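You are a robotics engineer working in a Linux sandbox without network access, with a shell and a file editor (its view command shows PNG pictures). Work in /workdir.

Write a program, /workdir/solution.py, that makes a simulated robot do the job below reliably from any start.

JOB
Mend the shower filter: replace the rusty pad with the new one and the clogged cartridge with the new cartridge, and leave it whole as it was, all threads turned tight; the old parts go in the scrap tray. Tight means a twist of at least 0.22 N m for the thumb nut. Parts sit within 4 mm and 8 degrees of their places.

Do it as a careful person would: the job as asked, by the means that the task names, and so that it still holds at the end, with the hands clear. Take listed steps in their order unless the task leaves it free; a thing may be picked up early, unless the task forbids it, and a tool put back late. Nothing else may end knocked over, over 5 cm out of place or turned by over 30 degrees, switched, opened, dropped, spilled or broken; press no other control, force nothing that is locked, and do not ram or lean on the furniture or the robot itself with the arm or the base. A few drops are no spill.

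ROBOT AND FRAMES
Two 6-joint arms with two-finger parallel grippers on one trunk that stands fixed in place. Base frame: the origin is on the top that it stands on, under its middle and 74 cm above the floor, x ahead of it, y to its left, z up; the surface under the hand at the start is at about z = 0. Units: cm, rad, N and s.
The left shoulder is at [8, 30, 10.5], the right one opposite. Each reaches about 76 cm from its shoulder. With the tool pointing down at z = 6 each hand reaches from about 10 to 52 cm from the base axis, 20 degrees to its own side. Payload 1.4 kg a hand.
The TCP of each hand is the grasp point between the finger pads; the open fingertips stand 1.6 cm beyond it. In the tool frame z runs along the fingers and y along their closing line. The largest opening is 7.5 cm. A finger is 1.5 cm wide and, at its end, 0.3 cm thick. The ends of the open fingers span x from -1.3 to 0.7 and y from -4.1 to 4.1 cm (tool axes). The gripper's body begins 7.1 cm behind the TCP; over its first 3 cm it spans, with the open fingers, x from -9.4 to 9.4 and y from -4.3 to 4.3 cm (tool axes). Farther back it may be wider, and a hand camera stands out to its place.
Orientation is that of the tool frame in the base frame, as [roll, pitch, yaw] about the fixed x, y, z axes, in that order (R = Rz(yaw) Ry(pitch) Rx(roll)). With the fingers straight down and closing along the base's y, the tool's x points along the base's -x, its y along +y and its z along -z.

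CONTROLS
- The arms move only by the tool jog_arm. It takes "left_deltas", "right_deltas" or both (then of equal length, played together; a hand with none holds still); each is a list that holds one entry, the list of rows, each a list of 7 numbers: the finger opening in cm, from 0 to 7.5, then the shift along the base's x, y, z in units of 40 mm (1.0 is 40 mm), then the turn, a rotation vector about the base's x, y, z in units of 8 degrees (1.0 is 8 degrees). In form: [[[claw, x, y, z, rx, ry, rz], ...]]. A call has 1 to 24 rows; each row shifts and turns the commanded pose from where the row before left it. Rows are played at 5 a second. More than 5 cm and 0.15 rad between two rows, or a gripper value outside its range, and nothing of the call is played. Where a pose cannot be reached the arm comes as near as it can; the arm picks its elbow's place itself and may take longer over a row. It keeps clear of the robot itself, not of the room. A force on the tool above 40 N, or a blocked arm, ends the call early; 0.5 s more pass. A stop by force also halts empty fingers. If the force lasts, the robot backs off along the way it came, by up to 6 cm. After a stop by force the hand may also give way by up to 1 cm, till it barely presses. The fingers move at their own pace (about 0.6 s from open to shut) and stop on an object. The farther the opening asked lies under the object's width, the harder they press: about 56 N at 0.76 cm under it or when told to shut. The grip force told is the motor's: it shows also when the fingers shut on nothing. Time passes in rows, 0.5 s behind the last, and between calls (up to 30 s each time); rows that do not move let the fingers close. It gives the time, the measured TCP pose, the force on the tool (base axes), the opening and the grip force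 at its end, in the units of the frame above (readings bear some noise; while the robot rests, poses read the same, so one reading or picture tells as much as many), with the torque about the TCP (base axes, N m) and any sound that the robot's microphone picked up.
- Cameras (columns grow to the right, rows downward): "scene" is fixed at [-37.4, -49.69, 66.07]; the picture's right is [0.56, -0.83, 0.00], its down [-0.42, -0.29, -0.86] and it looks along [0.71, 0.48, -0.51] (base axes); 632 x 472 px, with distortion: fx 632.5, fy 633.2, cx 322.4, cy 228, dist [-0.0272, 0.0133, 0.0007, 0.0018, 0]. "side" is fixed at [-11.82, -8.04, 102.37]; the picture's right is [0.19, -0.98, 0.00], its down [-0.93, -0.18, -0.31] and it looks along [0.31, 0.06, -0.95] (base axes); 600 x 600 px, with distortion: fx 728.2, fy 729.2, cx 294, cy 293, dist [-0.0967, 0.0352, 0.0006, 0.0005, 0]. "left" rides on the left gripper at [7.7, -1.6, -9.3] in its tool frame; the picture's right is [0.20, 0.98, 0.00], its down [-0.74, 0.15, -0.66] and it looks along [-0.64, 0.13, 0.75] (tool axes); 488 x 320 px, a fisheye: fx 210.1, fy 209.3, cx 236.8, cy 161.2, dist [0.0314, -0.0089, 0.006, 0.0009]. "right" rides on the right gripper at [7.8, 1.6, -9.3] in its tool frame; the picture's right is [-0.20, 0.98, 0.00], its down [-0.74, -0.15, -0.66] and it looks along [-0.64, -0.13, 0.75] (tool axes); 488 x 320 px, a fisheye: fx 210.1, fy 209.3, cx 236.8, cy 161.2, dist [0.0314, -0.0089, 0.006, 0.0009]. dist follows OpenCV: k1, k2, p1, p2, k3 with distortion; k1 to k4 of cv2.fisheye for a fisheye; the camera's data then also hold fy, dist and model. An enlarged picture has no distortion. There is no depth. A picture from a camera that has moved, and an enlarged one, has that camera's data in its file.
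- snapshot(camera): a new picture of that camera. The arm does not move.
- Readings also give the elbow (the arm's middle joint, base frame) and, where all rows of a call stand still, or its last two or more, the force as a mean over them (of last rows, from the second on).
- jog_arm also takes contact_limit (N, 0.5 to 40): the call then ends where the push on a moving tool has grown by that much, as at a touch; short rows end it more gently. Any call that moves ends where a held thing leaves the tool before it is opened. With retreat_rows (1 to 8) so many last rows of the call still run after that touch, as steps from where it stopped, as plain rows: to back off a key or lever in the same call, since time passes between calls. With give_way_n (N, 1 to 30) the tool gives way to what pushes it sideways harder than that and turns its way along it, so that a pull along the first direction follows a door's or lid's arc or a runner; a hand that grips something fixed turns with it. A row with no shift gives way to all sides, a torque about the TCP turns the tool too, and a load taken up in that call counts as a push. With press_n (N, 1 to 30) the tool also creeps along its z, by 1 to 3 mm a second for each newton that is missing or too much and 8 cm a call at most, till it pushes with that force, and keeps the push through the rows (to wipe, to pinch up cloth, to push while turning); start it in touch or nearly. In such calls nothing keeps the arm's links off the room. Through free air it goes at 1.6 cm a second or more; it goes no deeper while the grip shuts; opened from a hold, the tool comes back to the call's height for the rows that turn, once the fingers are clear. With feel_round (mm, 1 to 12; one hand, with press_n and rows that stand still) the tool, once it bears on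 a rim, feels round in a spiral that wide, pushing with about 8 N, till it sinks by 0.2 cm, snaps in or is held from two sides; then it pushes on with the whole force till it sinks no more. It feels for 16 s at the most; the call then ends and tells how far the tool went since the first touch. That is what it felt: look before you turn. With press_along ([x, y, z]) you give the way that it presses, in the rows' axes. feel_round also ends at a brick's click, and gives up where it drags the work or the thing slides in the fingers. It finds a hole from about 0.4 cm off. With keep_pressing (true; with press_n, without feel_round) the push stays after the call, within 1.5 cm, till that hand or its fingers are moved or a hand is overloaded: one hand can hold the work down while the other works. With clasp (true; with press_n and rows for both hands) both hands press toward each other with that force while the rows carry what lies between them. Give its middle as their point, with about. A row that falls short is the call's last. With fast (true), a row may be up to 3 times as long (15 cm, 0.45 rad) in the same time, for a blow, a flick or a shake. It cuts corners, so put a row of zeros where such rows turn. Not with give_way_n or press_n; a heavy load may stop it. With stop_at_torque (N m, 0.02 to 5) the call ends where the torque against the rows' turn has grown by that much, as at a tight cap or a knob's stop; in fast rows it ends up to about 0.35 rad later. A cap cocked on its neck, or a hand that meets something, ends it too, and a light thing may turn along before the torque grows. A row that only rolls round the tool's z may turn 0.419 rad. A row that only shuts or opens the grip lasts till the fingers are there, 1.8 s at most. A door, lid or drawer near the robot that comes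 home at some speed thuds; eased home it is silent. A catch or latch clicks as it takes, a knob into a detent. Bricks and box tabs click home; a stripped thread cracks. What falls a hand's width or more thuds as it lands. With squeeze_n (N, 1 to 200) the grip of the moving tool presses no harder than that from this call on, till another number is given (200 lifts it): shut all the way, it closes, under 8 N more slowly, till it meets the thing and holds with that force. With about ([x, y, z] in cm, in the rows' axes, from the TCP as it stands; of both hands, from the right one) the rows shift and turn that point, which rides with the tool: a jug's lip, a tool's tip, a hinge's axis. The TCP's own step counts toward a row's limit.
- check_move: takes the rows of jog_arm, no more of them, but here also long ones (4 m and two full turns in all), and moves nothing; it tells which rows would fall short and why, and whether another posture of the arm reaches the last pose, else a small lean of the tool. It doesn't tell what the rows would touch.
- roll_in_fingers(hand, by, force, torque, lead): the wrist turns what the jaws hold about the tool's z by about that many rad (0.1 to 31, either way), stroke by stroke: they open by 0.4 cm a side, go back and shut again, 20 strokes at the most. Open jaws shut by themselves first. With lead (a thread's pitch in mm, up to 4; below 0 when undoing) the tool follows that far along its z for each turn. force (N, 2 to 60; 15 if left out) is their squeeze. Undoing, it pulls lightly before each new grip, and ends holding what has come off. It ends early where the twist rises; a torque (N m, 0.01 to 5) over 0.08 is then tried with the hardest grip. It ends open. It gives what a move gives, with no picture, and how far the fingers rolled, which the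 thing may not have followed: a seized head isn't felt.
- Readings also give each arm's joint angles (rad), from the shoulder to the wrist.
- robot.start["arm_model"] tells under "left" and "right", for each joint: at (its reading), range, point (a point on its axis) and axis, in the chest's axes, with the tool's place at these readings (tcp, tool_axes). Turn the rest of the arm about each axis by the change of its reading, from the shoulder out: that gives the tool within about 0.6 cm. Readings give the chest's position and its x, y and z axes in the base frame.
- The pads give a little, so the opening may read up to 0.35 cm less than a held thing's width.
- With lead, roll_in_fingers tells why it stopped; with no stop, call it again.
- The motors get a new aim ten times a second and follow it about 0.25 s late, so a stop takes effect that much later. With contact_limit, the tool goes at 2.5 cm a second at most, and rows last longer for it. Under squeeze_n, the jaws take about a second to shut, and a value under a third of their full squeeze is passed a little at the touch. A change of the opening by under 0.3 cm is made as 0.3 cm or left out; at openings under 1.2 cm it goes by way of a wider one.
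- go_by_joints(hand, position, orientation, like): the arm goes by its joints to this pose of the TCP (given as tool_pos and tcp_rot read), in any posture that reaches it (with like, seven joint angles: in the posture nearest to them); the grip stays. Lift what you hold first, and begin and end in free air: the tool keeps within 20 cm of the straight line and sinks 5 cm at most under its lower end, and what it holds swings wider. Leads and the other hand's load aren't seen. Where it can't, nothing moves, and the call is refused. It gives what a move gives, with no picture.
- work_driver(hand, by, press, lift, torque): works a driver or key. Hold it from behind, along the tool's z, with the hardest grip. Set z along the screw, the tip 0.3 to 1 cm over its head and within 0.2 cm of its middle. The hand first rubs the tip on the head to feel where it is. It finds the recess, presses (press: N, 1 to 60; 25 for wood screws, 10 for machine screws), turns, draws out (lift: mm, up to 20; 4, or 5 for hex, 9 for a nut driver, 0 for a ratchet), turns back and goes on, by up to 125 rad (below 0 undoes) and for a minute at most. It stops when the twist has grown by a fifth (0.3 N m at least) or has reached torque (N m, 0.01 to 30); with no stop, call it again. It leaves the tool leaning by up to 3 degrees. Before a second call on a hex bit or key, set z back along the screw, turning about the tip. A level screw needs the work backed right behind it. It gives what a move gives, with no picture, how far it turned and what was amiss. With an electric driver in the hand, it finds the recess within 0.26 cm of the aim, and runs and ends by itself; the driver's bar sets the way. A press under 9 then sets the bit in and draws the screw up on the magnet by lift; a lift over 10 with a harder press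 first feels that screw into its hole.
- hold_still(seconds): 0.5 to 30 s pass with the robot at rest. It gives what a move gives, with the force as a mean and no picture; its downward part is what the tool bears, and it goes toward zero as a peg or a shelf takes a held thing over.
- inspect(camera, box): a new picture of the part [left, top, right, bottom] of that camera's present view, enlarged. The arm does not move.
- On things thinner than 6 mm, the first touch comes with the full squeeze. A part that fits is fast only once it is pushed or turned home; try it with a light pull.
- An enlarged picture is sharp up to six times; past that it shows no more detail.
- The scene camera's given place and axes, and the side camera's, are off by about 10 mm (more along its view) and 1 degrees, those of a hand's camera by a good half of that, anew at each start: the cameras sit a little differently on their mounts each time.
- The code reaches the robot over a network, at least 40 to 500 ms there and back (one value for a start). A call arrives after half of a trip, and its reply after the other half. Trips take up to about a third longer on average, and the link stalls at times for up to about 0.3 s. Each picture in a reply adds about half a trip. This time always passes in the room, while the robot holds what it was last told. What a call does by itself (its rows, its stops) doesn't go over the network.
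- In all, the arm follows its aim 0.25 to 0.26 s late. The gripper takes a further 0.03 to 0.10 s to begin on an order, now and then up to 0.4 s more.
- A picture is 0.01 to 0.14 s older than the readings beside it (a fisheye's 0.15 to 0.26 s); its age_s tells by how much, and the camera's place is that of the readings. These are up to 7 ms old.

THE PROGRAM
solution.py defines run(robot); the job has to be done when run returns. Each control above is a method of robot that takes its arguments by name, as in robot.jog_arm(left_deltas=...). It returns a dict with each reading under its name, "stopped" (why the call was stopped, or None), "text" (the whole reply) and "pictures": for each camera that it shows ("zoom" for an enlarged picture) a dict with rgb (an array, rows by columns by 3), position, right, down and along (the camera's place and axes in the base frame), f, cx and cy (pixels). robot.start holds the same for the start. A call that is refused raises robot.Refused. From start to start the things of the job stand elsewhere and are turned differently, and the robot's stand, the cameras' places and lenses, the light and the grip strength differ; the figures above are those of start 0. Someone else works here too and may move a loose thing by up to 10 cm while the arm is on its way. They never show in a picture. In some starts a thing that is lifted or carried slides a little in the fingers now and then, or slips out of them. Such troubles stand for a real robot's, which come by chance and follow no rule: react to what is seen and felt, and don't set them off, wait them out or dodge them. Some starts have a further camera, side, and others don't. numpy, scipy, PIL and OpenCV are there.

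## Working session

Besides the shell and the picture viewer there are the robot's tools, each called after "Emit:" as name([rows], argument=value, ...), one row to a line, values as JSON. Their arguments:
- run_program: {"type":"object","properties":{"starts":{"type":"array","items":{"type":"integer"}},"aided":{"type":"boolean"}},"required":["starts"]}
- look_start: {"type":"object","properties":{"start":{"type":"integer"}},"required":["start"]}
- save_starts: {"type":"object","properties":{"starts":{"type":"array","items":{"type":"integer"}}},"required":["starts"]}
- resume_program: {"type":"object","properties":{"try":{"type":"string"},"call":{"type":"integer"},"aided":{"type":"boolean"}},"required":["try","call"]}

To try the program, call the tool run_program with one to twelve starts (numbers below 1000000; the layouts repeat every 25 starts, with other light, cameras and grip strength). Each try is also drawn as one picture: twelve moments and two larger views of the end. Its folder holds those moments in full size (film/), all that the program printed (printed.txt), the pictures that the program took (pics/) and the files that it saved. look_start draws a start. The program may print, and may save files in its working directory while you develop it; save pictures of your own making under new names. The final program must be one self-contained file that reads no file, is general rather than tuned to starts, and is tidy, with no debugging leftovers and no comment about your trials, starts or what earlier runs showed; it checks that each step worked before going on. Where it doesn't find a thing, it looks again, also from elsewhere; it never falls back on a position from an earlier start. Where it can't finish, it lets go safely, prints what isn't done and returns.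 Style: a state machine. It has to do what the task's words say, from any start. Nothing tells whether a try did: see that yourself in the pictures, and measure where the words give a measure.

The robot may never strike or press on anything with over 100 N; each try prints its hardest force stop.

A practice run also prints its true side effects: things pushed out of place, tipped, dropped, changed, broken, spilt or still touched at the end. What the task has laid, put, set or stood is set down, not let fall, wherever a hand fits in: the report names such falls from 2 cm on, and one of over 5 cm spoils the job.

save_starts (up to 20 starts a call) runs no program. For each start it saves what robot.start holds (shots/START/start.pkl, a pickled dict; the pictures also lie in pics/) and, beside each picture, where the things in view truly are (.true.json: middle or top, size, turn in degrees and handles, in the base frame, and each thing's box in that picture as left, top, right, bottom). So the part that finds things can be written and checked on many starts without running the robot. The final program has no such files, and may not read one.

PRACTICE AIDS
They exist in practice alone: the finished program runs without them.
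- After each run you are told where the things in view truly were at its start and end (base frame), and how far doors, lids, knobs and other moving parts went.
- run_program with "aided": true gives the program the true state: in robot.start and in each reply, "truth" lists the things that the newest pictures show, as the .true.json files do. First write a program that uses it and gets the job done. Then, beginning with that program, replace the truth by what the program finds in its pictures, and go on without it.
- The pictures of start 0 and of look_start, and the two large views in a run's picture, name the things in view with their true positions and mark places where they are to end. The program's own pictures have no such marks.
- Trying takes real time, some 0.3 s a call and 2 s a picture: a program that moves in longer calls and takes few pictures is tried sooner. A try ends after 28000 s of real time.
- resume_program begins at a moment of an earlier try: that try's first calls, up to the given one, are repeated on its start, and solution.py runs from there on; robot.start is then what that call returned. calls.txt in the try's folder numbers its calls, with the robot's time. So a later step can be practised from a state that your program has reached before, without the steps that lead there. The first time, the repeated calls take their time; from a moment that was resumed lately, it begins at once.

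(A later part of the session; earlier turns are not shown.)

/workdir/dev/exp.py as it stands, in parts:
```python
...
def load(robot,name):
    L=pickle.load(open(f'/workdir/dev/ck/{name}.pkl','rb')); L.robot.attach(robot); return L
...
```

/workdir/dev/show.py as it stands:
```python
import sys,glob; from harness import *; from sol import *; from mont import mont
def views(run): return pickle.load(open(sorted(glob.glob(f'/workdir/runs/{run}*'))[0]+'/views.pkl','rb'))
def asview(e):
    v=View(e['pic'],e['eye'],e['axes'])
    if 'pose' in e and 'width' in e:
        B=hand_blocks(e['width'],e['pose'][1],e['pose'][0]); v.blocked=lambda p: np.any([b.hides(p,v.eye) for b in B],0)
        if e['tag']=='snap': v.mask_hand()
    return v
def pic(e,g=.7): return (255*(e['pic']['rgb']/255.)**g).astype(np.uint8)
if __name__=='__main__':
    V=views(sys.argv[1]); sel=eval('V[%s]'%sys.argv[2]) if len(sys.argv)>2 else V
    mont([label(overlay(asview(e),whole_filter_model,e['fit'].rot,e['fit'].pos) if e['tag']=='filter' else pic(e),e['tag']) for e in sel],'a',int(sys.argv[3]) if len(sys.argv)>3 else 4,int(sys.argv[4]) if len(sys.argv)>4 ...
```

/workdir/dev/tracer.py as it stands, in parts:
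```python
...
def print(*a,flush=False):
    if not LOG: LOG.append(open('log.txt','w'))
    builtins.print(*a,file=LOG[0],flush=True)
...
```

Emit:
run_program(starts=[40,41,42,43,44,45,46,47,48,49,31,34], aided=true)

```text
start 40: the program ran to its end; ended at 851 s after 538 calls; force stops 0; side effects: sf seal is still touched; picture: runs/035_start40/film.png
truly, at the start (base frame, cm): new pad middle [25.7, -29.9, 1.0], turned 34.0 degrees; new cartridge middle [35.7, -42.4, 3.0], turned 98.0 degrees; spreader disc middle [28.5, -15.0, 12.6], turned -90.0 degrees; filter bell middle [28.5, -15.0, 9.1], turned -90.0 degrees; sealing ring middle [28.5, -15.0, 14.6], turned -90.0 degrees; thumb nut middle [28.5, -15.0, 16.0], turned -90.0 degrees; rusty pad middle [28.5, -15.0, 5.0], turned -90.0 degrees; clogged cartridge middle [28.5, -15.0, 9.0], turned -90.0 degrees; scrap tray top [22.8, 17.5, 0.4], turned -105.0 degrees; leaflet middle [56.1, -13.8, 13.3], turned -83.0 degrees; scrap tray middle [22.8, 17.5, 1.5], turned -105.0 degrees
truly, at the end (base frame, cm): new pad middle [28.6, -15.0, 5.0], turned -94.0 degrees; new cartridge middle [28.4, -15.1, 9.0], turned 167.0 degrees; spreader disc middle [28.4, -15.1, 12.6], turned -98.0 degrees; filter bell middle [28.4, -15.1, 9.1], turned -91.0 degrees; sealing ring middle [14.5, -4.1, 3.6], turned -69.0 degrees; thumb nut middle [25.2, -0.5, 0.9], turned -20.0 degrees; rusty pad middle [23.8, 20.6, 1.4], turned 49.0 degrees; clogged cartridge middle [22.4, 15.0, 3.4], turned -54.0 degrees; scrap tray top [22.8, 17.5, 0.4], turned -105.0 degrees; scrap tray middle [22.8, 17.5, 1.5], turned -105.0 degrees; leaflet middle [56.1, -13.8, 13.3], turned -83.0 degrees
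!! 424 seat: something holds the right hand back
!! 425 lay_aside: the right hand has lost its load
!! 532 thread: the right hand cannot get there with the sealing ring
!! 533 lay_aside: there is no room for the sealing ring on the table
!! 534 lay_aside: there is no room for the sealing ring on the table
!! 535 lay_aside: there is no room for the sealing ring on the table
!! 536 lay_aside: there is no room for the sealing ring on the table
!! 537 lay_aside: there is no room for the sealing ring on the table
!! 538 lay_aside: there is no room for the sealing ring on the table
end: calls 538 t 847.7 real 1146 cpu 33 setbacks 9

start 41: the program ran to its end; ended at 1333 s after 692 calls; force stops 0; side effects: none; picture: runs/035_start41/film.png
truly, at the start (base frame, cm): new pad middle [4.0, -13.7, 1.0], turned -129.0 degrees; new cartridge middle [30.3, -14.7, 3.0], turned 154.0 degrees; spreader disc middle [23.5, 0.0, 12.6], turned -90.0 degrees; filter bell middle [23.5, 0.0, 9.1], turned -90.0 degrees; sealing ring middle [23.5, 0.0, 14.6], turned -90.0 degrees; thumb nut middle [23.5, 0.0, 16.0], turned -90.0 degrees; rusty pad middle [23.5, 0.0, 5.0], turned -90.0 degrees; clogged cartridge middle [23.5, 0.0, 9.0], turned -90.0 degrees; scrap tray top [22.9, 23.0, 0.4], turned -106.0 degrees; scrap tray middle [22.9, 23.0, 1.5], turned -106.0 degrees; leaflet middle [55.7, -2.3, 13.3], turned -103.0 degrees
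truly, at the end (base frame, cm): new pad middle [23.6, 0.1, 5.0], turned 133.0 degrees; new cartridge middle [23.5, 0.0, 9.0], turned -178.0 degrees; spreader disc middle [23.5, 0.1, 12.6], turned -89.0 degrees; filter bell middle [23.6, 0.1, 9.1], turned -115.0 degrees; sealing ring middle [23.6, 0.0, 14.7], turned -89.0 degrees; thumb nut middle [23.5, 0.0, 16.0], turned -47.0 degrees; rusty pad middle [23.6, 25.7, 1.4], turned 17.0 degrees; clogged cartridge middle [21.9, 19.8, 3.4], turned -138.0 degrees; scrap tray top [22.9, 23.0, 0.4], turned -106.0 degrees; scrap tray middle [22.9, 23.0, 1.5], turned -106.0 degrees
!! 477 take: the filter bell is not where it was
!! 692 The filter is mended.
end: calls 692 t 1332.5 real 1634 cpu 30 setbacks 1

start 42: the program ran to its end; ended at 655 s after 343 calls; force stops 0; side effects: sf old pad is still touched; picture: runs/035_start42/film.png
truly, at the start (base frame, cm): new pad middle [20.4, -2.1, 1.0], turned -100.0 degrees; new cartridge middle [12.8, -5.8, 3.0], turned -104.0 degrees; spreader disc middle [18.5, 10.0, 12.6], turned -90.0 degrees; filter bell middle [18.5, 10.0, 9.1], turned -90.0 degrees; sealing ring middle [18.5, 10.0, 14.6], turned -90.0 degrees; thumb nut middle [18.5, 10.0, 16.0], turned -90.0 degrees; rusty pad middle [18.5, 10.0, 5.0], turned -90.0 degrees; clogged cartridge middle [18.5, 10.0, 9.0], turned -90.0 degrees; scrap tray top [30.2, 40.3, 0.4], turned -101.0 degrees; scrap tray middle [30.2, 40.3, 1.5], turned -101.0 degrees; leaflet middle [40.9, 3.1, 13.3], turned -80.0 degrees
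truly, at the end (base frame, cm): new pad middle [20.4, -2.1, 1.0], turned -100.0 degrees; new cartridge middle [12.8, -5.8, 3.0], turned -104.0 degrees; spreader disc middle [22.8, -24.2, 0.6], turned -85.0 degrees; filter bell middle [34.0, -34.3, 5.1], turned -173.0 degrees; sealing ring middle [26.3, -13.7, 0.5], turned -109.0 degrees; thumb nut middle [18.9, 24.9, 0.9], turned -91.0 degrees; rusty pad middle [18.5, 10.0, 18.7], turned -92.0 degrees; clogged cartridge middle [33.2, 39.9, 3.4], turned -42.0 degrees; scrap tray top [30.2, 40.3, 0.4], turned -101.0 degrees; leaflet middle [40.9, 3.1, 13.3], turned -80.0 degrees; scrap tray middle [30.2, 40.3, 1.5], turned -101.0 degrees
!! 334 lift: the right arm was stopped: stopped in row 1 (right hand): the held thing left the tool; the commanded pose is now the measured one
!! 336 lay_aside: there is no room for the rusty pad on the table
!! 337 lay_aside: there is no room for the rusty pad on the table
!! 338 lay_aside: there is no room for the rusty pad on the table
!! 339 lay_aside: there is no room for the rusty pad on the table
!! 340 lay_aside: there is no room for the rusty pad on the table
!! 341 lay_aside: there is no room for the rusty pad on the table
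!! 342 lay_aside: there is no room for the rusty pad on the table
!! 343 lay_aside: there is no room for the rusty pad on the table
end: calls 343 t 651.0 real 819 cpu 21 setbacks 9

start 43: the program ran to its end; ended at 612 s after 280 calls; force stops 0; side effects: sf disc is still touched; picture: runs/035_start43/film.png
truly, at the start (base frame, cm): new pad middle [27.4, -38.1, 1.0], turned -96.0 degrees; new cartridge middle [27.4, -25.6, 3.0], turned 75.0 degrees; spreader disc middle [23.5, -5.0, 12.6], turned -90.0 degrees; filter bell middle [23.5, -5.0, 9.1], turned -90.0 degrees; sealing ring middle [23.5, -5.0, 14.6], turned -90.0 degrees; thumb nut middle [23.5, -5.0, 16.0], turned -90.0 degrees; rusty pad middle [23.5, -5.0, 5.0], turned -90.0 degrees; clogged cartridge middle [23.5, -5.0, 9.0], turned -90.0 degrees; scrap tray top [23.3, 22.3, 0.4], turned -73.0 degrees; scrap tray middle [23.3, 22.3, 1.5], turned -73.0 degrees; leaflet middle [50.8, -4.4, 13.3], turned -85.0 degrees
truly, at the end (base frame, cm): new pad middle [27.4, -38.1, 1.0], turned -96.0 degrees; new cartridge middle [27.4, -25.6, 3.0], turned 75.0 degrees; spreader disc middle [23.6, -5.0, 18.8], turned -89.0 degrees; filter bell middle [43.1, 31.6, 5.1], turned -25.0 degrees; sealing ring middle [35.9, -17.4, 0.5], turned -137.0 degrees; thumb nut middle [11.2, -10.5, 0.9], turned -46.0 degrees; rusty pad middle [23.5, -5.0, 5.0], turned -89.0 degrees; clogged cartridge middle [23.5, -5.0, 9.0], turned -90.0 degrees; scrap tray top [23.3, 22.3, 0.4], turned -73.0 degrees; leaflet middle [50.8, -4.4, 13.3], turned -85.0 degrees; scrap tray middle [23.3, 22.3, 1.5], turned -73.0 degrees
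!! 272 set_down: the right hand cannot get there with the spreader disc
!! 273 lay_aside: there is no room for the spreader disc on the table
!! 274 lay_aside: there is no room for the spreader disc on the table
!! 275 lay_aside: there is no room for the spreader disc on the table
!! 276 lay_aside: there is no room for the spreader disc on the table
!! 277 lay_aside: there is no room for the spreader disc on the table
!! 278 lay_aside: there is no room for the spreader disc on the table
!! 279 lay_aside: there is no room for the spreader disc on the table
!! 280 lay_aside: there is no room for the spreader disc on the table
end: calls 280 t 605.2 real 756 cpu 23 setbacks 9

start 44: the program ran to its end; ended at 823 s after 468 calls; force stops 0; side effects: sf disc is still touched; picture: runs/035_start44/film.png
truly, at the start (base frame, cm): new pad middle [21.0, -16.9, 1.0], turned -85.0 degrees; new cartridge middle [20.8, -40.8, 3.0], turned -27.0 degrees; spreader disc middle [23.5, -5.0, 12.6], turned -90.0 degrees; filter bell middle [23.5, -5.0, 9.1], turned -90.0 degrees; thumb nut middle [23.5, -5.0, 16.0], turned -90.0 degrees; rusty pad middle [23.5, -5.0, 5.0], turned -90.0 degrees; clogged cartridge middle [23.5, -5.0, 9.0], turned -90.0 degrees; scrap tray top [29.1, 17.7, 0.4], turned -91.0 degrees; scrap tray middle [29.1, 17.7, 1.5], turned -91.0 degrees; leaflet middle [50.1, 7.2, 13.3], turned -88.0 degrees
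truly, at the end (base frame, cm): new pad middle [23.6, -5.0, 5.0], turned 164.0 degrees; new cartridge middle [23.6, -5.0, 9.0], turned 129.0 degrees; spreader disc middle [29.7, 35.5, 4.4], turned -58.0 degrees; filter bell middle [40.8, -30.9, 5.1], turned -148.0 degrees; sealing ring middle [33.7, -17.1, 0.5], turned -105.0 degrees; thumb nut middle [11.9, 10.6, 0.9], turned -104.0 degrees; rusty pad middle [29.2, 21.1, 1.4], turned -152.0 degrees; clogged cartridge middle [29.0, 14.6, 3.4], turned -117.0 degrees; scrap tray top [29.1, 17.7, 0.4], turned -91.0 degrees; scrap tray middle [29.1, 17.7, 1.5], turned -91.0 degrees; leaflet middle [50.1, 7.2, 13.3], turned -88.0 degrees
!! 292 lift: the left hand has lost its load
!! 460 thread: the left hand cannot get there with the spreader disc
!! 462 lay_aside: there is no room for the spreader disc on the table
!! 463 lay_aside: there is no room for the spreader disc on the table
!! 464 lay_aside: there is no room for the spreader disc on the table
!! 465 lay_aside: there is no room for the spreader disc on the table
!! 466 lay_aside: there is no room for the spreader disc on the table
!! 467 lay_aside: there is no room for the spreader disc on the table
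!! 468 lay_aside: there is no room for the spreader disc on the table
end: calls 468 t 819.3 real 1013 cpu 31 setbacks 9

start 45: the program ran to its end; ended at 1284 s after 775 calls; force stops 0; side effects: none; picture: runs/035_start45/film.png
truly, at the start (base frame, cm): new pad middle [27.8, -19.2, 1.0], turned -132.0 degrees; new cartridge middle [21.7, -29.0, 3.0], turned 70.0 degrees; spreader disc middle [18.5, -5.0, 12.6], turned -90.0 degrees; filter bell middle [18.5, -5.0, 9.1], turned -90.0 degrees; sealing ring middle [18.5, -5.0, 14.6], turned -90.0 degrees; thumb nut middle [18.5, -5.0, 16.0], turned -90.0 degrees; rusty pad middle [18.5, -5.0, 5.0], turned -90.0 degrees; clogged cartridge middle [18.5, -5.0, 9.0], turned -90.0 degrees; scrap tray top [30.9, 20.1, 0.4], turned -93.0 degrees; scrap tray middle [30.9, 20.1, 1.5], turned -93.0 degrees; leaflet middle [44.5, -15.1, 13.3], turned -90.0 degrees
truly, at the end (base frame, cm): new pad middle [18.5, -5.0, 5.0], turned 92.0 degrees; new cartridge middle [18.6, -5.0, 9.0], turned -156.0 degrees; spreader disc middle [18.5, -4.9, 12.6], turned -89.0 degrees; filter bell middle [18.6, -4.9, 9.1], turned -90.0 degrees; sealing ring middle [18.5, -5.1, 14.7], turned -15.0 degrees; thumb nut middle [18.5, -5.0, 16.0], turned -72.0 degrees; rusty pad middle [27.6, 20.1, 1.4], turned -137.0 degrees; clogged cartridge middle [34.2, 19.9, 3.4], turned -25.0 degrees; scrap tray top [30.9, 20.1, 0.4], turned -93.0 degrees; scrap tray middle [30.9, 20.1, 1.5], turned -93.0 degrees; leaflet middle [44.5, -15.1, 13.3], turned -90.0 degrees
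!! 392 lift: the left hand has lost its load
!! 434 lift: the right arm was stopped: stopped in row 2 (right hand): the held thing left the tool; the commanded pose is now the measured one
!! 775 The filter is mended.
end: calls 775 t 1283.7 real 1631 cpu 27 setbacks 2

start 46: the program ran to its end; ended at 1224 s after 726 calls; force stops 0; side effects: none; picture: runs/035_start46/film.png
truly, at the start (base frame, cm): new pad middle [24.2, -22.9, 1.0], turned 24.0 degrees; new cartridge middle [28.3, -10.5, 3.0], turned 115.0 degrees; spreader disc middle [23.5, 0.0, 12.6], turned -90.0 degrees; filter bell middle [23.5, 0.0, 9.1], turned -90.0 degrees; sealing ring middle [23.5, 0.0, 14.6], turned -90.0 degrees; thumb nut middle [23.5, 0.0, 16.0], turned -90.0 degrees; rusty pad middle [23.5, 0.0, 5.0], turned -90.0 degrees; clogged cartridge middle [23.5, 0.0, 9.0], turned -90.0 degrees; scrap tray top [38.7, 25.8, 0.4], turned -110.0 degrees; scrap tray middle [38.7, 25.8, 1.5], turned -110.0 degrees; leaflet middle [50.6, -11.9, 13.3], turned -71.0 degrees
truly, at the end (base frame, cm): new pad middle [23.4, 0.0, 5.0], turned -132.0 degrees; new cartridge middle [23.5, -0.1, 9.0], turned 90.0 degrees; spreader disc middle [23.5, -0.1, 12.6], turned -59.0 degrees; filter bell middle [23.4, -0.1, 9.1], turned -74.0 degrees; sealing ring middle [23.4, 0.0, 14.7], turned -61.0 degrees; thumb nut middle [23.5, 0.0, 16.0], turned -46.0 degrees; rusty pad middle [35.8, 26.9, 1.4], turned 68.0 degrees; clogged cartridge middle [42.0, 24.8, 3.4], turned -54.0 degrees; scrap tray top [38.7, 25.8, 0.4], turned -110.0 degrees; scrap tray middle [38.7, 25.8, 1.5], turned -110.0 degrees
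!! 395 seat: the right arm was stopped: stopped in row 1 (right hand): the held thing left the tool; the commanded pose is now the measured one
!! 726 The filter is mended.
end: calls 726 t 1223.7 real 1593 cpu 33 setbacks 1

start 47: the program ran to its end; ended at 618 s after 310 calls; force stops 0; side effects: sf old pad is still touched; picture: runs/035_start47/film.png
truly, at the start (base frame, cm): new pad middle [35.8, -29.5, 1.0], turned -129.0 degrees; new cartridge middle [27.4, -45.5, 3.0], turned 90.0 degrees; spreader disc middle [28.5, -15.0, 12.6], turned -90.0 degrees; filter bell middle [28.5, -15.0, 9.1], turned -90.0 degrees; sealing ring middle [28.5, -15.0, 14.6], turned -90.0 degrees; thumb nut middle [28.5, -15.0, 16.0], turned -90.0 degrees; rusty pad middle [28.5, -15.0, 5.0], turned -90.0 degrees; clogged cartridge middle [28.5, -15.0, 9.0], turned -90.0 degrees; scrap tray top [22.2, 17.8, 0.4], turned -83.0 degrees; leaflet middle [51.6, -22.6, 13.3], turned -87.0 degrees; scrap tray middle [22.2, 17.8, 1.5], turned -83.0 degrees
truly, at the end (base frame, cm): new pad middle [35.8, -29.5, 1.0], turned -129.0 degrees; new cartridge middle [27.4, -45.5, 3.0], turned 90.0 degrees; spreader disc middle [15.2, -0.1, 0.6], turned -51.0 degrees; filter bell middle [29.1, -0.1, 5.1], turned -71.0 degrees; sealing ring middle [26.4, -31.7, 0.5], turned -70.0 degrees; thumb nut middle [15.6, -10.9, 0.9], turned -52.0 degrees; rusty pad middle [28.6, -15.0, 18.8], turned -90.0 degrees; clogged cartridge middle [20.7, 14.6, 3.4], turned -52.0 degrees; scrap tray top [22.2, 17.8, 0.4], turned -83.0 degrees; leaflet middle [51.6, -22.6, 13.3], turned -87.0 degrees; scrap tray middle [22.2, 17.8, 1.5], turned -83.0 degrees
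!! 302 set_down: the right hand cannot get there with the rusty pad
!! 303 lay_aside: there is no room for the rusty pad on the table
!! 304 lay_aside: there is no room for the rusty pad on the table
!! 305 lay_aside: there is no room for the rusty pad on the table
!! 306 lay_aside: there is no room for the rusty pad on the table
!! 307 lay_aside: there is no room for the rusty pad on the table
!! 308 lay_aside: there is no room for the rusty pad on the table
!! 309 lay_aside: there is no room for the rusty pad on the table
!! 310 lay_aside: there is no room for the rusty pad on the table
end: calls 310 t 612.7 real 786 cpu 20 setbacks 9

start 48: the program ran to its end; ended at 670 s after 314 calls; force stops 0; side effects: sf old pad is still touched; picture: runs/035_start48/film.png
truly, at the start (base frame, cm): new pad middle [28.3, -19.1, 1.0], turned -67.0 degrees; new cartridge middle [35.9, -11.7, 3.0], turned 139.0 degrees; spreader disc middle [23.5, 10.0, 12.6], turned -90.0 degrees; filter bell middle [23.5, 10.0, 9.1], turned -90.0 degrees; thumb nut middle [23.5, 10.0, 16.0], turned -90.0 degrees; rusty pad middle [23.5, 10.0, 5.0], turned -90.0 degrees; clogged cartridge middle [23.5, 10.0, 9.0], turned -90.0 degrees; scrap tray top [22.6, 43.9, 0.4], turned -125.0 degrees; leaflet middle [51.8, 16.8, 13.3], turned -81.0 degrees; scrap tray middle [22.6, 43.9, 1.5], turned -125.0 degrees
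truly, at the end (base frame, cm): new pad middle [28.3, -19.1, 1.0], turned -67.0 degrees; new cartridge middle [35.9, -11.7, 3.0], turned 139.0 degrees; spreader disc middle [10.8, 10.4, 0.6], turned -163.0 degrees; filter bell middle [21.6, -7.2, 5.1], turned -109.0 degrees; thumb nut middle [32.2, 24.7, 0.9], turned 6.0 degrees; rusty pad middle [23.4, 10.1, 19.1], turned -89.0 degrees; clogged cartridge middle [24.7, 46.8, 3.4], turned 12.0 degrees; scrap tray top [22.6, 43.9, 0.4], turned -125.0 degrees; leaflet middle [51.8, 16.8, 13.3], turned -81.0 degrees; scrap tray middle [22.6, 43.9, 1.5], turned -125.0 degrees
!! 304 lift: the left arm was stopped: stopped in row 1 (left hand): the held thing left the tool; the commanded pose is now the measured one
!! 306 lay_aside: there is no room for the rusty pad on the table
!! 308 lay_aside: there is no room for the rusty pad on the table
!! 309 lay_aside: there is no room for the rusty pad on the table
!! 310 lay_aside: there is no room for the rusty pad on the table
!! 311 lay_aside: there is no room for the rusty pad on the table
!! 312 lay_aside: there is no room for the rusty pad on the table
!! 313 lay_aside: there is no room for the rusty pad on the table
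!! 314 lay_aside: there is no room for the rusty pad on the table
end: calls 314 t 663.2 real 813 cpu 20 setbacks 9

start 49: the program ran to its end; ended at 1256 s after 722 calls; force stops 0; side effects: none; picture: runs/035_start49/film.png
truly, at the start (base frame, cm): new pad middle [2.2, -12.7, 1.0], turned 34.0 degrees; new cartridge middle [26.5, -22.2, 3.0], turned -55.0 degrees; spreader disc middle [23.5, 0.0, 12.6], turned -90.0 degrees; filter bell middle [23.5, 0.0, 9.1], turned -90.0 degrees; sealing ring middle [23.5, 0.0, 14.6], turned -90.0 degrees; thumb nut middle [23.5, 0.0, 16.0], turned -90.0 degrees; rusty pad middle [23.5, 0.0, 5.0], turned -90.0 degrees; clogged cartridge middle [23.5, 0.0, 9.0], turned -90.0 degrees; scrap tray top [21.7, 22.0, 0.4], turned -100.0 degrees; leaflet middle [53.4, 11.9, 13.3], turned -108.0 degrees; scrap tray middle [21.7, 22.0, 1.5], turned -100.0 degrees
truly, at the end (base frame, cm): new pad middle [23.5, 0.0, 5.0], turned -44.0 degrees; new cartridge middle [23.5, 0.0, 9.0], turned -61.0 degrees; spreader disc middle [23.5, 0.1, 12.6], turned -85.0 degrees; filter bell middle [23.5, 0.0, 9.1], turned -73.0 degrees; sealing ring middle [23.5, -0.1, 14.7], turned -89.0 degrees; thumb nut middle [23.5, 0.0, 16.0], turned -108.0 degrees; rusty pad middle [22.1, 24.2, 1.4], turned 83.0 degrees; clogged cartridge middle [21.1, 18.8, 3.4], turned -126.0 degrees; scrap tray top [21.7, 22.0, 0.4], turned -100.0 degrees; scrap tray middle [21.7, 22.0, 1.5], turned -100.0 degrees
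!! 722 The filter is mended.
end: calls 722 t 1255.7 real 1620 cpu 29 setbacks 0

start 31: the program ran to its end; ended at 1235 s after 630 calls; force stops 0; side effects: none; picture: runs/035_start31/film.png
truly, at the start (base frame, cm): new pad middle [33.2, -8.4, 1.0], turned -90.0 degrees; new cartridge middle [33.6, -33.7, 3.0], turned -109.0 degrees; spreader disc middle [23.5, -5.0, 12.6], turned -90.0 degrees; filter bell middle [23.5, -5.0, 9.1], turned -90.0 degrees; sealing ring middle [23.5, -5.0, 14.6], turned -90.0 degrees; thumb nut middle [23.5, -5.0, 16.0], turned -90.0 degrees; rusty pad middle [23.5, -5.0, 5.0], turned -90.0 degrees; clogged cartridge middle [23.5, -5.0, 9.0], turned -90.0 degrees; scrap tray top [26.1, 12.8, 0.4], turned -113.0 degrees; scrap tray middle [26.1, 12.8, 1.5], turned -113.0 degrees; leaflet middle [52.6, -3.9, 13.3], turned -98.0 degrees
truly, at the end (base frame, cm): new pad middle [23.6, -5.0, 5.0], turned 161.0 degrees; new cartridge middle [23.5, -4.9, 9.0], turned -46.0 degrees; spreader disc middle [23.5, -5.0, 12.6], turned -90.0 degrees; filter bell middle [23.5, -5.0, 9.1], turned -90.0 degrees; sealing ring middle [23.4, -5.0, 14.7], turned -90.0 degrees; thumb nut middle [23.5, -5.0, 16.0], turned -10.0 degrees; rusty pad middle [23.4, 14.1, 1.4], turned -101.0 degrees; clogged cartridge middle [29.6, 11.4, 3.4], turned -51.0 degrees; scrap tray top [26.1, 12.8, 0.4], turned -113.0 degrees; scrap tray middle [26.1, 12.8, 1.5], turned -113.0 degrees
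!! 630 The filter is mended.
end: calls 630 t 1234.7 real 1484 cpu 25 setbacks 0

start 34: the program ran to its end; ended at 1261 s after 696 calls; force stops 0; side effects: none; picture: runs/035_start34/film.png
truly, at the start (base frame, cm): new pad middle [35.1, -27.5, 1.0], turned 91.0 degrees; new cartridge middle [24.1, -13.2, 3.0], turned -97.0 degrees; spreader disc middle [23.5, 5.0, 12.6], turned -90.0 degrees; filter bell middle [23.5, 5.0, 9.1], turned -90.0 degrees; thumb nut middle [23.5, 5.0, 16.0], turned -90.0 degrees; rusty pad middle [23.5, 5.0, 5.0], turned -90.0 degrees; clogged cartridge middle [23.5, 5.0, 9.0], turned -90.0 degrees; scrap tray top [30.3, 38.8, 0.4], turned -81.0 degrees; scrap tray middle [30.3, 38.8, 1.5], turned -81.0 degrees; leaflet middle [49.1, 1.3, 13.3], turned -84.0 degrees
truly, at the end (base frame, cm): new pad middle [23.6, 5.0, 5.0], turned -62.0 degrees; new cartridge middle [23.6, 4.9, 9.0], turned -107.0 degrees; spreader disc middle [23.6, 5.0, 12.6], turned -90.0 degrees; filter bell middle [23.5, 4.9, 9.1], turned -105.0 degrees; sealing ring middle [23.5, 5.0, 14.7], turned -104.0 degrees; thumb nut middle [23.5, 5.0, 16.0], turned -110.0 degrees; rusty pad middle [27.2, 38.3, 1.4], turned -80.0 degrees; clogged cartridge middle [33.6, 39.5, 3.4], turned -25.0 degrees; scrap tray top [30.3, 38.8, 0.4], turned -81.0 degrees; scrap tray middle [30.3, 38.8, 1.5], turned -81.0 degrees
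!! 543 take: the thumb nut is not where it was
!! 696 The filter is mended.
end: calls 696 t 1260.4 real 1592 cpu 29 setbacks 1
```

```bash
cd /workdir/runs && for s in 40 42 43 44 47 48; do echo "== $s"; grep -n -m1 -B9 "no room" 035_start$s/log.txt | cut -c1-210 | grep -v "^[0-9]*-\[.*\(recover\|lay_aside\)"; done
```

```text
== 40
181-[522 t836 real1124 cpu30] take sealing ring right table>rod [ 29.18 -14.47  14.2 ] tilt -25 
182-   look r sealing ring  v95 0.89/72 at [14.93 -3.24  0.18] moved [ 0.01 -0.05 -0.06]  | true [14.4 -4.   0.5] tilt 0 err [0.53 0.76 0.13]
183-   look r sealing ring  v96 0.88/72 at [14.95 -3.2   0.17] moved [ 0.02  0.04 -0.01]  | true [14.4 -4.   0.5] tilt 0 err [0.55 0.8  0.12]
184-[531 t846 real1134 cpu30] lift
185-[532 t848 real1136 cpu30] thread
186-!! 532 thread: the right hand cannot get there with the sealing ring
189-   hand r sealing ring v97 0.80/59 shift [ 0.09  0.03 -0.03] turn [ 0.77 -0.37] w 2.52  | true [14.5 -4.1  3.6] tilt 0 err [0.54 0.83 0.22]
190:!! 533 lay_aside: there is no room for the sealing ring on the table
== 42
89-   look l clogged cartridge  v53 0.88/95 at [32.71 39.84  0.27] moved [-0.08  0.17  0.05]  | true [33.2 39.9  3.4] tilt 0 err [-0.49 -0.06 -0.13]
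90-[320 t624 real782 cpu19] take rusty pad right rod>table [ 18.5 -14.    0. ] tilt 20 
91-[333 t647 real801 cpu20] lift
92-   STOP r 334 stopped in row 1 (right hand): the held thing left the tool; the commanded pose is now the measured one (73,41,6,-121,20)
93-   TEXT 334 stopped in row 1 (right hand): the held thing left the tool; the commanded pose is now the measured one
94-!! 334 lift: the right arm was stopped: stopped in row 1 (right hand): the held thing left the tool; the commanded pose is now the measured one
97-   hand r rusty pad v54 0.98/59 shift [-0.18  0.05  0.15] turn [ 0.2  -0.69] w 3.61  | true [18.5 10.  18.7] tilt 0 err [-0.39 -0.27 -0.02]
98:!! 336 lay_aside: there is no room for the rusty pad on the table
== 43
79-   touch True base [43.3  31.52 -0.04] F [-0.4 -0.7 -0.6] w 5.74
80-   look l filter bell  v55 0.91/86 at [43.25 31.59 -0.18] moved [-0.05  0.08 -0.14]  | true [43.1 31.6  5.1] tilt 0 err [ 0.15 -0.01 -0.18]
81-[261 t583 real722 cpu21] take spreader disc right rod>table [ 43.  -38.5   0. ] tilt -25 
82-[270 t602 real736 cpu21] lift
83-[272 t605 real742 cpu21] set_down
84-!! 272 set_down: the right hand cannot get there with the spreader disc
87-   hand r spreader disc v56 0.88/64 shift [0.04 0.09 0.29] turn [ 0.56 -0.5 ] w 4.4  | true [23.6 -5.  18.8] tilt 0 err [ 0.23 -0.1  -0.02]
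88:!! 273 lay_aside: there is no room for the spreader disc on the table
== 44
150-[448 t799 real985 cpu29] take spreader disc left table>rod [23.07 -5.3  12.  ] tilt -25 
151-   look l spreader disc  v82 0.87/71 at [29.42 35.1  -0.05] moved [ 0.01 -0.08  0.11]  | true [29.8 35.6  0.6] tilt 0 err [-0.38 -0.5  -0.05]
152-   look l spreader disc  v83 0.80/71 at [29.39 35.11 -0.02] moved [-0.03  0.01  0.03]  | true [29.8 35.6  0.6] tilt 0 err [-0.41 -0.49 -0.02]
153-[459 t816 real1000 cpu29] lift
154-[460 t818 real1002 cpu29] thread
155-!! 460 thread: the left hand cannot get there with the spreader disc
158-   hand l spreader disc v84 0.86/64 shift [ 0.   -0.03  0.01] turn [0.76 0.43] w 4.33  | true [29.7 35.5  4.4] tilt 0 err [-0.37 -0.48 -0.17]
159:!! 462 lay_aside: there is no room for the spreader disc on the table
== 47
88-[286 t581 real742 cpu18] take rusty pad right rod>table [39.5 14.   0. ] tilt 20 
89-   STOP r 298 stopped in row 1 (right hand): the held thing left the tool; the commanded pose is now the measured one (34,26,6,-127,20)
90-   TEXT 298 stopped in row 1 (right hand): the held thing left the tool; the commanded pose is now the measured one
91-[298 t605 real761 cpu18] lift
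92-[302 t613 real772 cpu18] set_down
93-!! 302 set_down: the right hand cannot get there with the rusty pad
96-   hand r rusty pad v52 0.98/61 shift [-0.07  0.04 -0.03] turn [-1.26 -0.63] w 3.6  | true [ 28.6 -15.   18.8] tilt 0 err [-0.47 -0.08 -0.13]
97:!! 303 lay_aside: there is no room for the rusty pad on the table
== 48
85-   look l clogged cartridge  v49 0.89/91 at [25.71 46.6   0.41] moved [-0.11  0.02 -0.03]  | true [24.7 46.8  3.4] tilt 0 err [ 1.01 -0.2   0.01]
86-[292 t636 real772 cpu18] take rusty pad left rod>table [18.5 24.5  0. ] tilt 20 
87-[303 t657 real788 cpu18] lift
88-   STOP l 304 stopped in row 1 (left hand): the held thing left the tool; the commanded pose is now the measured one (-48,27,6,128,20)
89-   TEXT 304 stopped in row 1 (left hand): the held thing left the tool; the commanded pose is now the measured one
90-!! 304 lift: the left arm was stopped: stopped in row 1 (left hand): the held thing left the tool; the commanded pose is now the measured one
93-   hand l rusty pad v50 0.93/60 shift [ 0.02 -0.04 -0.06] turn [ 0.72 -0.79] w 3.62  | true [23.5 10.  18.6] tilt 0 err [ 0.75 -0.16 -0.17]
94:!! 306 lay_aside: there is no room for the rusty pad on the table
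```

```bash
cd /workdir/runs && for s in 40:424 45:392 45:434 46:395 44:292; do echo "== $s"; grep -B7 -A9 -m1 "^!! ${s#*:}" 035_start${s%:*}/log.txt | cut -c1-200 ; done
```

```text
== 40:424
[409 t686 real906 cpu27] thread
   hand r new pad v78 0.76/58 shift [ 0.15  0.   -0.24] turn [ 0.29 -1.68] w 3.7  | true [ 30.2 -10.6  18.5] tilt 1 err [ 0.57  0.55 -0.27]
   sink -1.34 did [ 0.09  0.04 -1.28] base-rod [ 0.13  0.02 15.36] F [0.43 0.88 0.4 ]
   hand r new pad v79 0.81/58 shift [0.06 0.02 0.04] turn [ 0.45 -2.7 ] w 3.7  | true [ 28.6 -15.1  16.6] tilt 0 err [ 0.69  0.64 -0.21]
[420 t704 real934 cpu28] seat
   STOP r 424 stopped in row 2 (right hand): the held thing left the tool; the commanded pose is now the measured one (34,28,11,127,25)
   TEXT 424 stopped in row 2 (right hand): the held thing left the tool; the commanded pose is now the measured one
!! 424 seat: something holds the right hand back
[424 t709 real941 cpu28] recover
[424 t709 real941 cpu28] lay_aside
!! 425 lay_aside: the right hand has lost its load
[425 t711 real944 cpu28] recover
[427 t713 real946 cpu28] find
   look r new pad  v80 0.88/64 at [ 29.25 -14.58   4.11] moved [ 0.06 -0.1   0.11]  | true [ 28.5 -15.    5. ] tilt 0 err [0.75 0.42 0.11]
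[429 t716 real950 cpu28] take new cartridge right table>rod [ 29.18 -14.47   6.  ] tilt -35 
   look r new cartridge  v81 0.88/93 at [ 37.28 -42.08   0.2 ] moved [ 0.56 -0.17  0.26]  | true [ 35.7 -42.4   3. ] tilt 0 err [1.58 0.32 0.2 ]
   look r new cartridge  v82 0.81/94 at [ 37.37 -42.04   0.18] moved [ 0.09  0.03 -0.02]  | true [ 35.7 -42.4   3. ] tilt 0 err [1.67 0.36 0.18]
== 45:392
   lowered, off [0.03 0.11 0.07] F [-0.3  0.7  0.3] w 3.7
   touch True base [22.11  6.97  0.21] F [-0.5 -1.3 -0.3] w 3.7
   look r rusty pad  v59 1.00/66 at [22.02  6.88  0.28] moved [-0.09 -0.09  0.06]  | true [21.9  6.7  1. ] tilt 0 err [0.12 0.18 0.28]
[379 t649 real822 cpu21] take rusty pad left table>tray [27.86 19.93  0.4 ] tilt -25 
   look l rusty pad  v60 0.97/71 at [22.19  6.37  0.07] moved [ 0.17 -0.51 -0.2 ]  | true [21.9  6.7  1. ] tilt 0 err [ 0.29 -0.33  0.07]
   look l rusty pad  v61 0.93/71 at [22.26  6.31  0.03] moved [ 0.08 -0.06 -0.04]  | true [21.9  6.7  1. ] tilt 0 err [ 0.36 -0.39  0.03]
[391 t671 real840 cpu21] lift
!! 392 lift: the left hand has lost its load
[392 t672 real841 cpu21] recover
[394 t674 real843 cpu21] find
   snap l (-55,23,15,-27,-9) v62
   look l rusty pad  v63 1.00/72 at [22.32  6.47  0.06] moved [ 0.25 -0.06  0.06]  | true [21.9  6.8  1. ] tilt 0 err [ 0.42 -0.33  0.06]
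   rusty rusty pad True
[397 t676 real847 cpu21] take rusty pad left table>tray [27.86 19.93  0.4 ] tilt -25 
   look l rusty pad  v64 0.97/71 at [22.25  6.43  0.02] moved [-0.07 -0.04 -0.04]  | true [21.9  6.8  1. ] tilt 0 err [ 0.35 -0.37  0.02]
   look l rusty pad  v65 0.92/71 at [22.27  6.28  0.06] moved [ 0.01 -0.15  0.04]  | true [21.9  6.8  1. ] tilt 0 err [ 0.37 -0.52  0.06]
[406 t686 real855 cpu22] lift
== 45:434
   look l rusty pad  v69 0.89/71 at [27.95 19.86  0.36] moved [-0.1   0.08  0.02]  | true [27.6 20.1  1.4] tilt 0 err [ 0.35 -0.24 -0.04]
[423 t705 real880 cpu22] take new pad right table>rod [18.88 -4.98  4.  ] tilt 20 
   look r new pad  v70 1.00/64 at [ 28.02 -19.22   0.11] moved [0.21 0.12 0.11]  | true [ 27.8 -19.2   1. ] tilt 0 err [ 0.22 -0.02  0.11]
   look r new pad  v71 1.00/64 at [ 28.08 -19.22   0.09] moved [ 0.05  0.01 -0.03]  | true [ 27.8 -19.2   1. ] tilt 0 err [ 0.28 -0.02  0.09]
[433 t720 real892 cpu22] lift
   STOP r 434 stopped in row 2 (right hand): the held thing left the tool; the commanded pose is now the measured one (26,24,3,45,21)
   TEXT 434 stopped in row 2 (right hand): the held thing left the tool; the commanded pose is now the measured one
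!! 434 lift: the right arm was stopped: stopped in row 2 (right hand): the held thing left the tool; the commanded pose is now the measured one
[434 t721 real894 cpu22] recover
[434 t721 real894 cpu22] lay_aside
   hand r new pad v72 0.90/58 shift [ 0.11  0.03 -0.17] turn [ 0.56 -1.44] w 3.5  | true [ 27.6 -19.4   4.8] tilt 1 err [ 0.25  0.07 -0.03]
[436 t722 real896 cpu22] set_down
   hand r new pad v73 0.91/58 shift [ 0.01  0.01 -0.  ] turn [ 0.47 -0.3 ] w 3.5  | true [ 21.6 -17.4   5.1] tilt 1 err [ 0.39 -0.01 -0.09]
   lowered, off [ 0.01  0.06 -0.06] F [-1.2 -0.1  1.1] w 3.5
   touch True base [ 21.99 -17.46  -0.09] F [ 1.1 -0.1  0. ] w 3.5
   look r new pad  v74 0.98/64 at [ 21.89 -17.45   0.21] moved [-0.11  0.01  0.3 ]  | true [ 21.7 -17.5   1. ] tilt 0 err [0.19 0.05 0.21]
[450 t738 real920 cpu23] take new pad right table>rod [18.88 -4.98  4.  ] tilt 20 
== 46:395
   hand r new pad v77 0.76/58 shift [-0.04  0.08 -0.12] turn [-0.02  1.16] w 3.64  | true [23.3 -4.9 18.4] tilt 0 err [0.98 0.33 0.06]
   sink -1.43 did [ 0.04  0.11 -1.51] base-rod [ 0.03  0.09 15.21] F [0.15 1.5  0.09]
   hand r new pad v78 0.84/58 shift [-0.02  0.01  0.03] turn [0.47 0.27] w 3.64  | true [23.4  0.  16.2] tilt 0 err [1.02 0.3  0.04]
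[389 t676 real842 cpu27] seat
   lowered, off [0.07 0.29 0.06] F [0.6 1.  1. ] w 3.64
   STOP r 395 stopped in row 1 (right hand): the held thing left the tool; the commanded pose is now the measured one (59,36,7,119,19)
   TEXT 395 stopped in row 1 (right hand): the held thing left the tool; the commanded pose is now the measured one
!! 395 seat: the right arm was stopped: stopped in row 1 (right hand): the held thing left the tool; the commanded pose is now the measured one
[395 t683 real853 cpu27] recover
[395 t683 real853 cpu27] lay_aside
   hand r new pad v79 0.78/58 shift [-0.02  0.    0.02] turn [0.17 0.73] w 3.64  | true [23.5  0.1 19.2] tilt 0 err [0.94 0.28 0.03]
[397 t685 real858 cpu28] set_down
   hand r new pad v80 1.00/58 shift [0.05 0.01 0.  ] turn [ 0.4  -1.31] w 3.64  | true [ 20.8 -21.3   4.9] tilt 2 err [ 1.18  0.25 -0.01]
   lowered, off [ 0.06 -0.01  0.1 ] F [-0.9  0.7  0.2] w 3.64
   touch True base [ 22.05 -20.94  -0.05] F [ 0.3 -0.5  0.1] w 3.64
   look r new pad  v81 1.00/64 at [ 21.9  -20.93   0.16] moved [-0.16  0.01  0.21]  | true [ 20.8 -21.3   1. ] tilt 0 err [1.1  0.37 0.16]
[411 t703 real882 cpu28] take new pad right table>rod [24.37  0.22  4.  ] tilt 20 
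== 44:292
[268 t541 real666 cpu22] set_down
   hand l spreader disc v57 0.80/65 shift [-0.02 -0.03  0.12] turn [-0.16  0.15] w 4.41  | true [29.2 35.2  4. ] tilt 0 err [-0.41 -0.48  0.02]
   lowered, off [0.07 0.1  0.08] F [-0.1  0.5  0. ] w 4.41
   touch True base [29.37 35.15 -0.01] F [-0.2  0.5  0. ] w 4.41
   look l spreader disc  v58 0.79/71 at [29.4  35.18 -0.16] moved [ 0.04  0.04 -0.15]  | true [29.8 35.6  0.6] tilt 0 err [-0.4  -0.42 -0.16]
[282 t558 real689 cpu23] take clogged cartridge left rod>tray [29.08 14.17  0.4 ] tilt -25 
[291 t573 real702 cpu23] lift
!! 292 lift: the left hand has lost its load
[292 t575 real704 cpu23] recover
[294 t579 real707 cpu23] find
   look l clogged cartridge  v59 0.80/95 at [23.13 -5.22  5.92] moved [ 0.06  0.08 -0.08]  | true [23.5 -5.   9. ] tilt 0 err [-0.37 -0.22 -0.08]
[296 t580 real709 cpu24] take clogged cartridge left rod>tray [29.08 14.17  0.4 ] tilt -25 
[305 t592 real722 cpu24] lift
[308 t598 real728 cpu24] set_down
   snap l (-34,28,10,-60,-25) v60
   square tray_model v61 1.00/24 [28.69 17.35  1.54] [(np.float64(1.0), 24), (np.float64(0.53), 32), (np.float64(1.0), 24)]  | true [29.1 17.7  1.5] tilt 0
   tray_shift [-0.52 -0.02  0.  ]
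```

```bash
cd /workdir/dev && cat p1.py s1.py; grep -n "pad = \|rusty pad\|new pad" sol_030.py | head; grep -n -A12 "def close" sol_030.py
```

```text
from show import *
import re
for d in sorted(glob.glob('../runs/030*')):
    C=pickle.load(open(d+'/calls.pkl','rb')); out=[]
    for k,(n,name,a,r) in enumerate(C):
        if name=='jog_arm' and a.get('squeeze_n')==5:
            s='left' if 'left_deltas' in a else 'right'
            nxt=[x[3] for x in C[k:k+12] if x[1]=='jog_arm' and s+'_deltas' in x[2]][:8]
            out.append('%.2f/%.1f>%.2f/%.1f'%(nxt[0][s+'_width'],nxt[0][s+'_gripper_force'],nxt[-1][s+'_width'],nxt[-1][s+'_gripper_force']))
    print(d[8:],' '.join(out[:6]))
    for n,name,a,r in C:
        if r.get('stopped') and 'twist' not in r['stopped'] and 'torque' not in r['stopped']: print('    ',n,r['stopped'][:150])
import pickle,sys,numpy as np
np.set_printoptions(precision=1,suppress=True,linewidth=200)
def show(run,n0,n1):
    C=pickle.load(open(f'../runs/{run}/calls.pkl','rb'))
    for n,name,k,r in C:
        if n0<=n<=n1 and name=='jog_arm':
            side='left' if 'left_deltas' in k else 'right'; rows=np.array(k[side+'_deltas'][0])
            print(run,n,len(rows),'rows, way',rows[:,1:4].sum(0)*4,'turn',rows[:,4:].sum(0)*8,'->',np.array(r[side+'_tool_pos']),'w',r[side+'_width'],'g',r[side+'_gripper_force'],r['stopped'],[l[:150] for l in r['text'].split('\n') if not l.startswith(('t:','left','right','chest'))][1:])
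for a in sys.argv[1:]:
    run,n0,n1=a.split(':'); show(run,int(n0),int(n1))
1148:        rigid, pad = (steep, steep + (-10,)), (back, steep + (-10,) + back)
1156:            Part("rusty pad", rusty_pad_model, 2.15, 2.0, 4.0, 0.45, 5, *pad, soft=True, rusty=True),
1157:            Part("new pad", new_pad_model, 2.15, 2.0, 4.0, 0.45, 5, *pad, "unknown", soft=True, rusty=False),
1662:    def close(self, base, yaw, squeeze):
1663-        """Shuts the fingers on the part that stands on base."""
1664-        part, arm, hold = self.move.part, self.move.arm, self.move.hold
1665-        arm.settle(*hold.tool(arm, base, yaw), 0.14, 3)
1666-        arm.grip(0, squeeze)
1667-        if not -(1.3 if part.soft else 0.45) < arm.width - 2 * part.radius < 0.3:
1668-            part.place = "unknown"
1669-            raise Trouble(f"the fingers shut to {arm.width:.1f} cm, which is not on the {part.name}")
1670-
1671-    def bear(self, hold):
1672-        self.move.hold, arm = hold, self.move.arm
1673-        arm.load, arm.load_width = self.move.part.balls(hold), arm.width
1674-
```

```bash
cd /workdir/dev && python3 p1.py; cat > p2.py <<'E'
from show import *
import sys
for d in sorted(glob.glob('../runs/%s*'%sys.argv[1])):
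    C=pickle.load(open(d+'/calls.pkl','rb')); out=[]
    for k,(n,name,a,r) in enumerate(C):
        if name=='jog_arm' and 'squeeze_n' in a:
            s='left' if 'left_deltas' in a else 'right'; claw=a[s+'_deltas'][0][0][0]
            if not 2.9<claw<4: continue
            nxt=[]
            for x in C[k:k+40]:
                if x[1]=='jog_arm' and s+'_deltas' in x[2]:
                    if x[2][s+'_deltas'][0][0][0]!=claw: break
                    nxt.append(x[3])
            out.append('%.2f/%.1f>%.2f/%.1f(%.1f)%s'%(nxt[0][s+'_width'],nxt[0][s+'_gripper_force'],nxt[-1][s+'_width'],nxt[-1][s+'_gripper_force'],min(x[s+'_gripper_force'] for x in nxt),'L'*sum('left the' in (x['stopped'] or '') for x in nxt)))
    print(d[8:],' '.join(out[:7]))
E
python3 p2.py 035
```

```text
030_start1 3.63/10.1>3.45/6.8 3.60/9.5>3.51/5.8 3.75/10.0>3.27/6.6 3.57/4.8>3.45/4.2
030_start11 3.57/8.1>3.52/5.7 3.83/4.5>3.81/3.5 3.60/6.3>3.16/6.4 3.59/7.9>3.49/2.9
030_start13 
     255 stopped in row 24 (right hand): the held thing left the tool; the commanded pose is now the measured one
030_start14 3.78/8.3>3.70/4.5 3.97/3.1>3.67/5.5 3.67/7.6>3.59/3.3
030_start15 3.74/8.5>3.64/4.5 3.84/12.4>3.71/4.5 3.67/7.8>3.28/5.7 3.59/4.2>3.55/3.2 3.57/2.7>3.20/7.2 3.55/5.5>3.52/3.1
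     192 stopped in row 11 (right hand): the held thing left the tool; the commanded pose is now the measured one
     206 stopped in row 3 (right hand): the held thing left the tool; the commanded pose is now the measured one
030_start17 3.80/4.3>3.47/6.0 3.68/12.5>3.54/6.0 3.70/2.9>3.70/3.2 3.61/6.9>3.54/4.7
030_start18 3.74/4.8>3.74/3.4 3.67/5.7>3.64/4.4 3.74/6.4>3.60/4.0
030_start2 3.80/3.1>3.50/5.7 3.99/4.1>3.65/4.1 3.61/4.2>3.57/3.0
030_start4 3.71/5.1>3.67/5.3 3.85/7.0>3.78/3.7 3.60/5.0>3.56/4.2
     485 stopped in row 7 (left hand): the held thing left the tool; the commanded pose is now the measured one
     832 stopped in row 14 (left hand): the held thing left the tool; the commanded pose is now the measured one
030_start5 3.71/6.7>3.68/4.3 3.74/8.1>3.68/5.6 3.78/4.4>3.39/6.8 3.84/10.8>3.65/3.7
030_start7 3.67/5.3>3.64/4.3 3.67/4.0>3.67/4.2 3.95/2.6>3.61/3.8
030_start8 3.80/3.7>3.80/3.8 3.80/11.0>3.65/5.1 3.60/8.4>5.97/0.0 3.86/2.2>3.54/4.2
     362 stopped in row 11 (left hand): the held thing left the tool; the commanded pose is now the measured one
035_start31 3.69/6.9>3.67/4.9(4.7) 3.74/6.3>3.69/4.6(4.2) 3.76/6.6>3.69/3.9(2.9)
035_start34 3.70/4.2>3.71/4.2(3.9) 3.68/3.7>3.68/3.3(3.3) 3.73/5.8>3.67/2.6(2.6)
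035_start40 3.67/3.9>3.67/4.3(3.7) 3.74/6.0>3.72/4.8(4.2) 3.72/4.1>3.60/0.0(0.0)LL
035_start41 3.62/6.2>3.62/5.2(5.2)L 3.64/5.2>3.64/5.4(5.2)L 3.64/3.3>3.62/2.6(2.6)L
035_start42 3.63/6.4>3.61/4.9(4.9)L
035_start43 
035_start44 3.74/7.4>3.67/5.3(4.4) 3.74/7.0>3.71/4.3(4.3) 3.63/2.7>3.63/2.7(2.4)L
035_start45 3.74/7.1>3.70/4.8(3.8) 3.71/12.9>3.61/0.1(0.1)L 3.73/7.3>3.68/5.1(3.9) 3.77/6.1>3.50/3.7(3.5)L 3.70/5.2>3.65/3.0(2.2)
035_start46 3.70/4.3>3.70/4.9(4.3) 3.67/4.8>3.67/5.1(4.7) 3.72/6.8>3.64/2.6(2.0)L 3.64/4.2>3.61/2.4(2.1)L
035_start47 3.60/6.1>3.60/6.1(6.0)L
035_start48 3.65/8.4>3.62/5.4(5.4)L
035_start49 3.64/5.7>3.64/5.8(4.7) 3.70/4.5>3.70/4.6(4.5) 3.60/2.7>3.58/2.3(1.8)L
```

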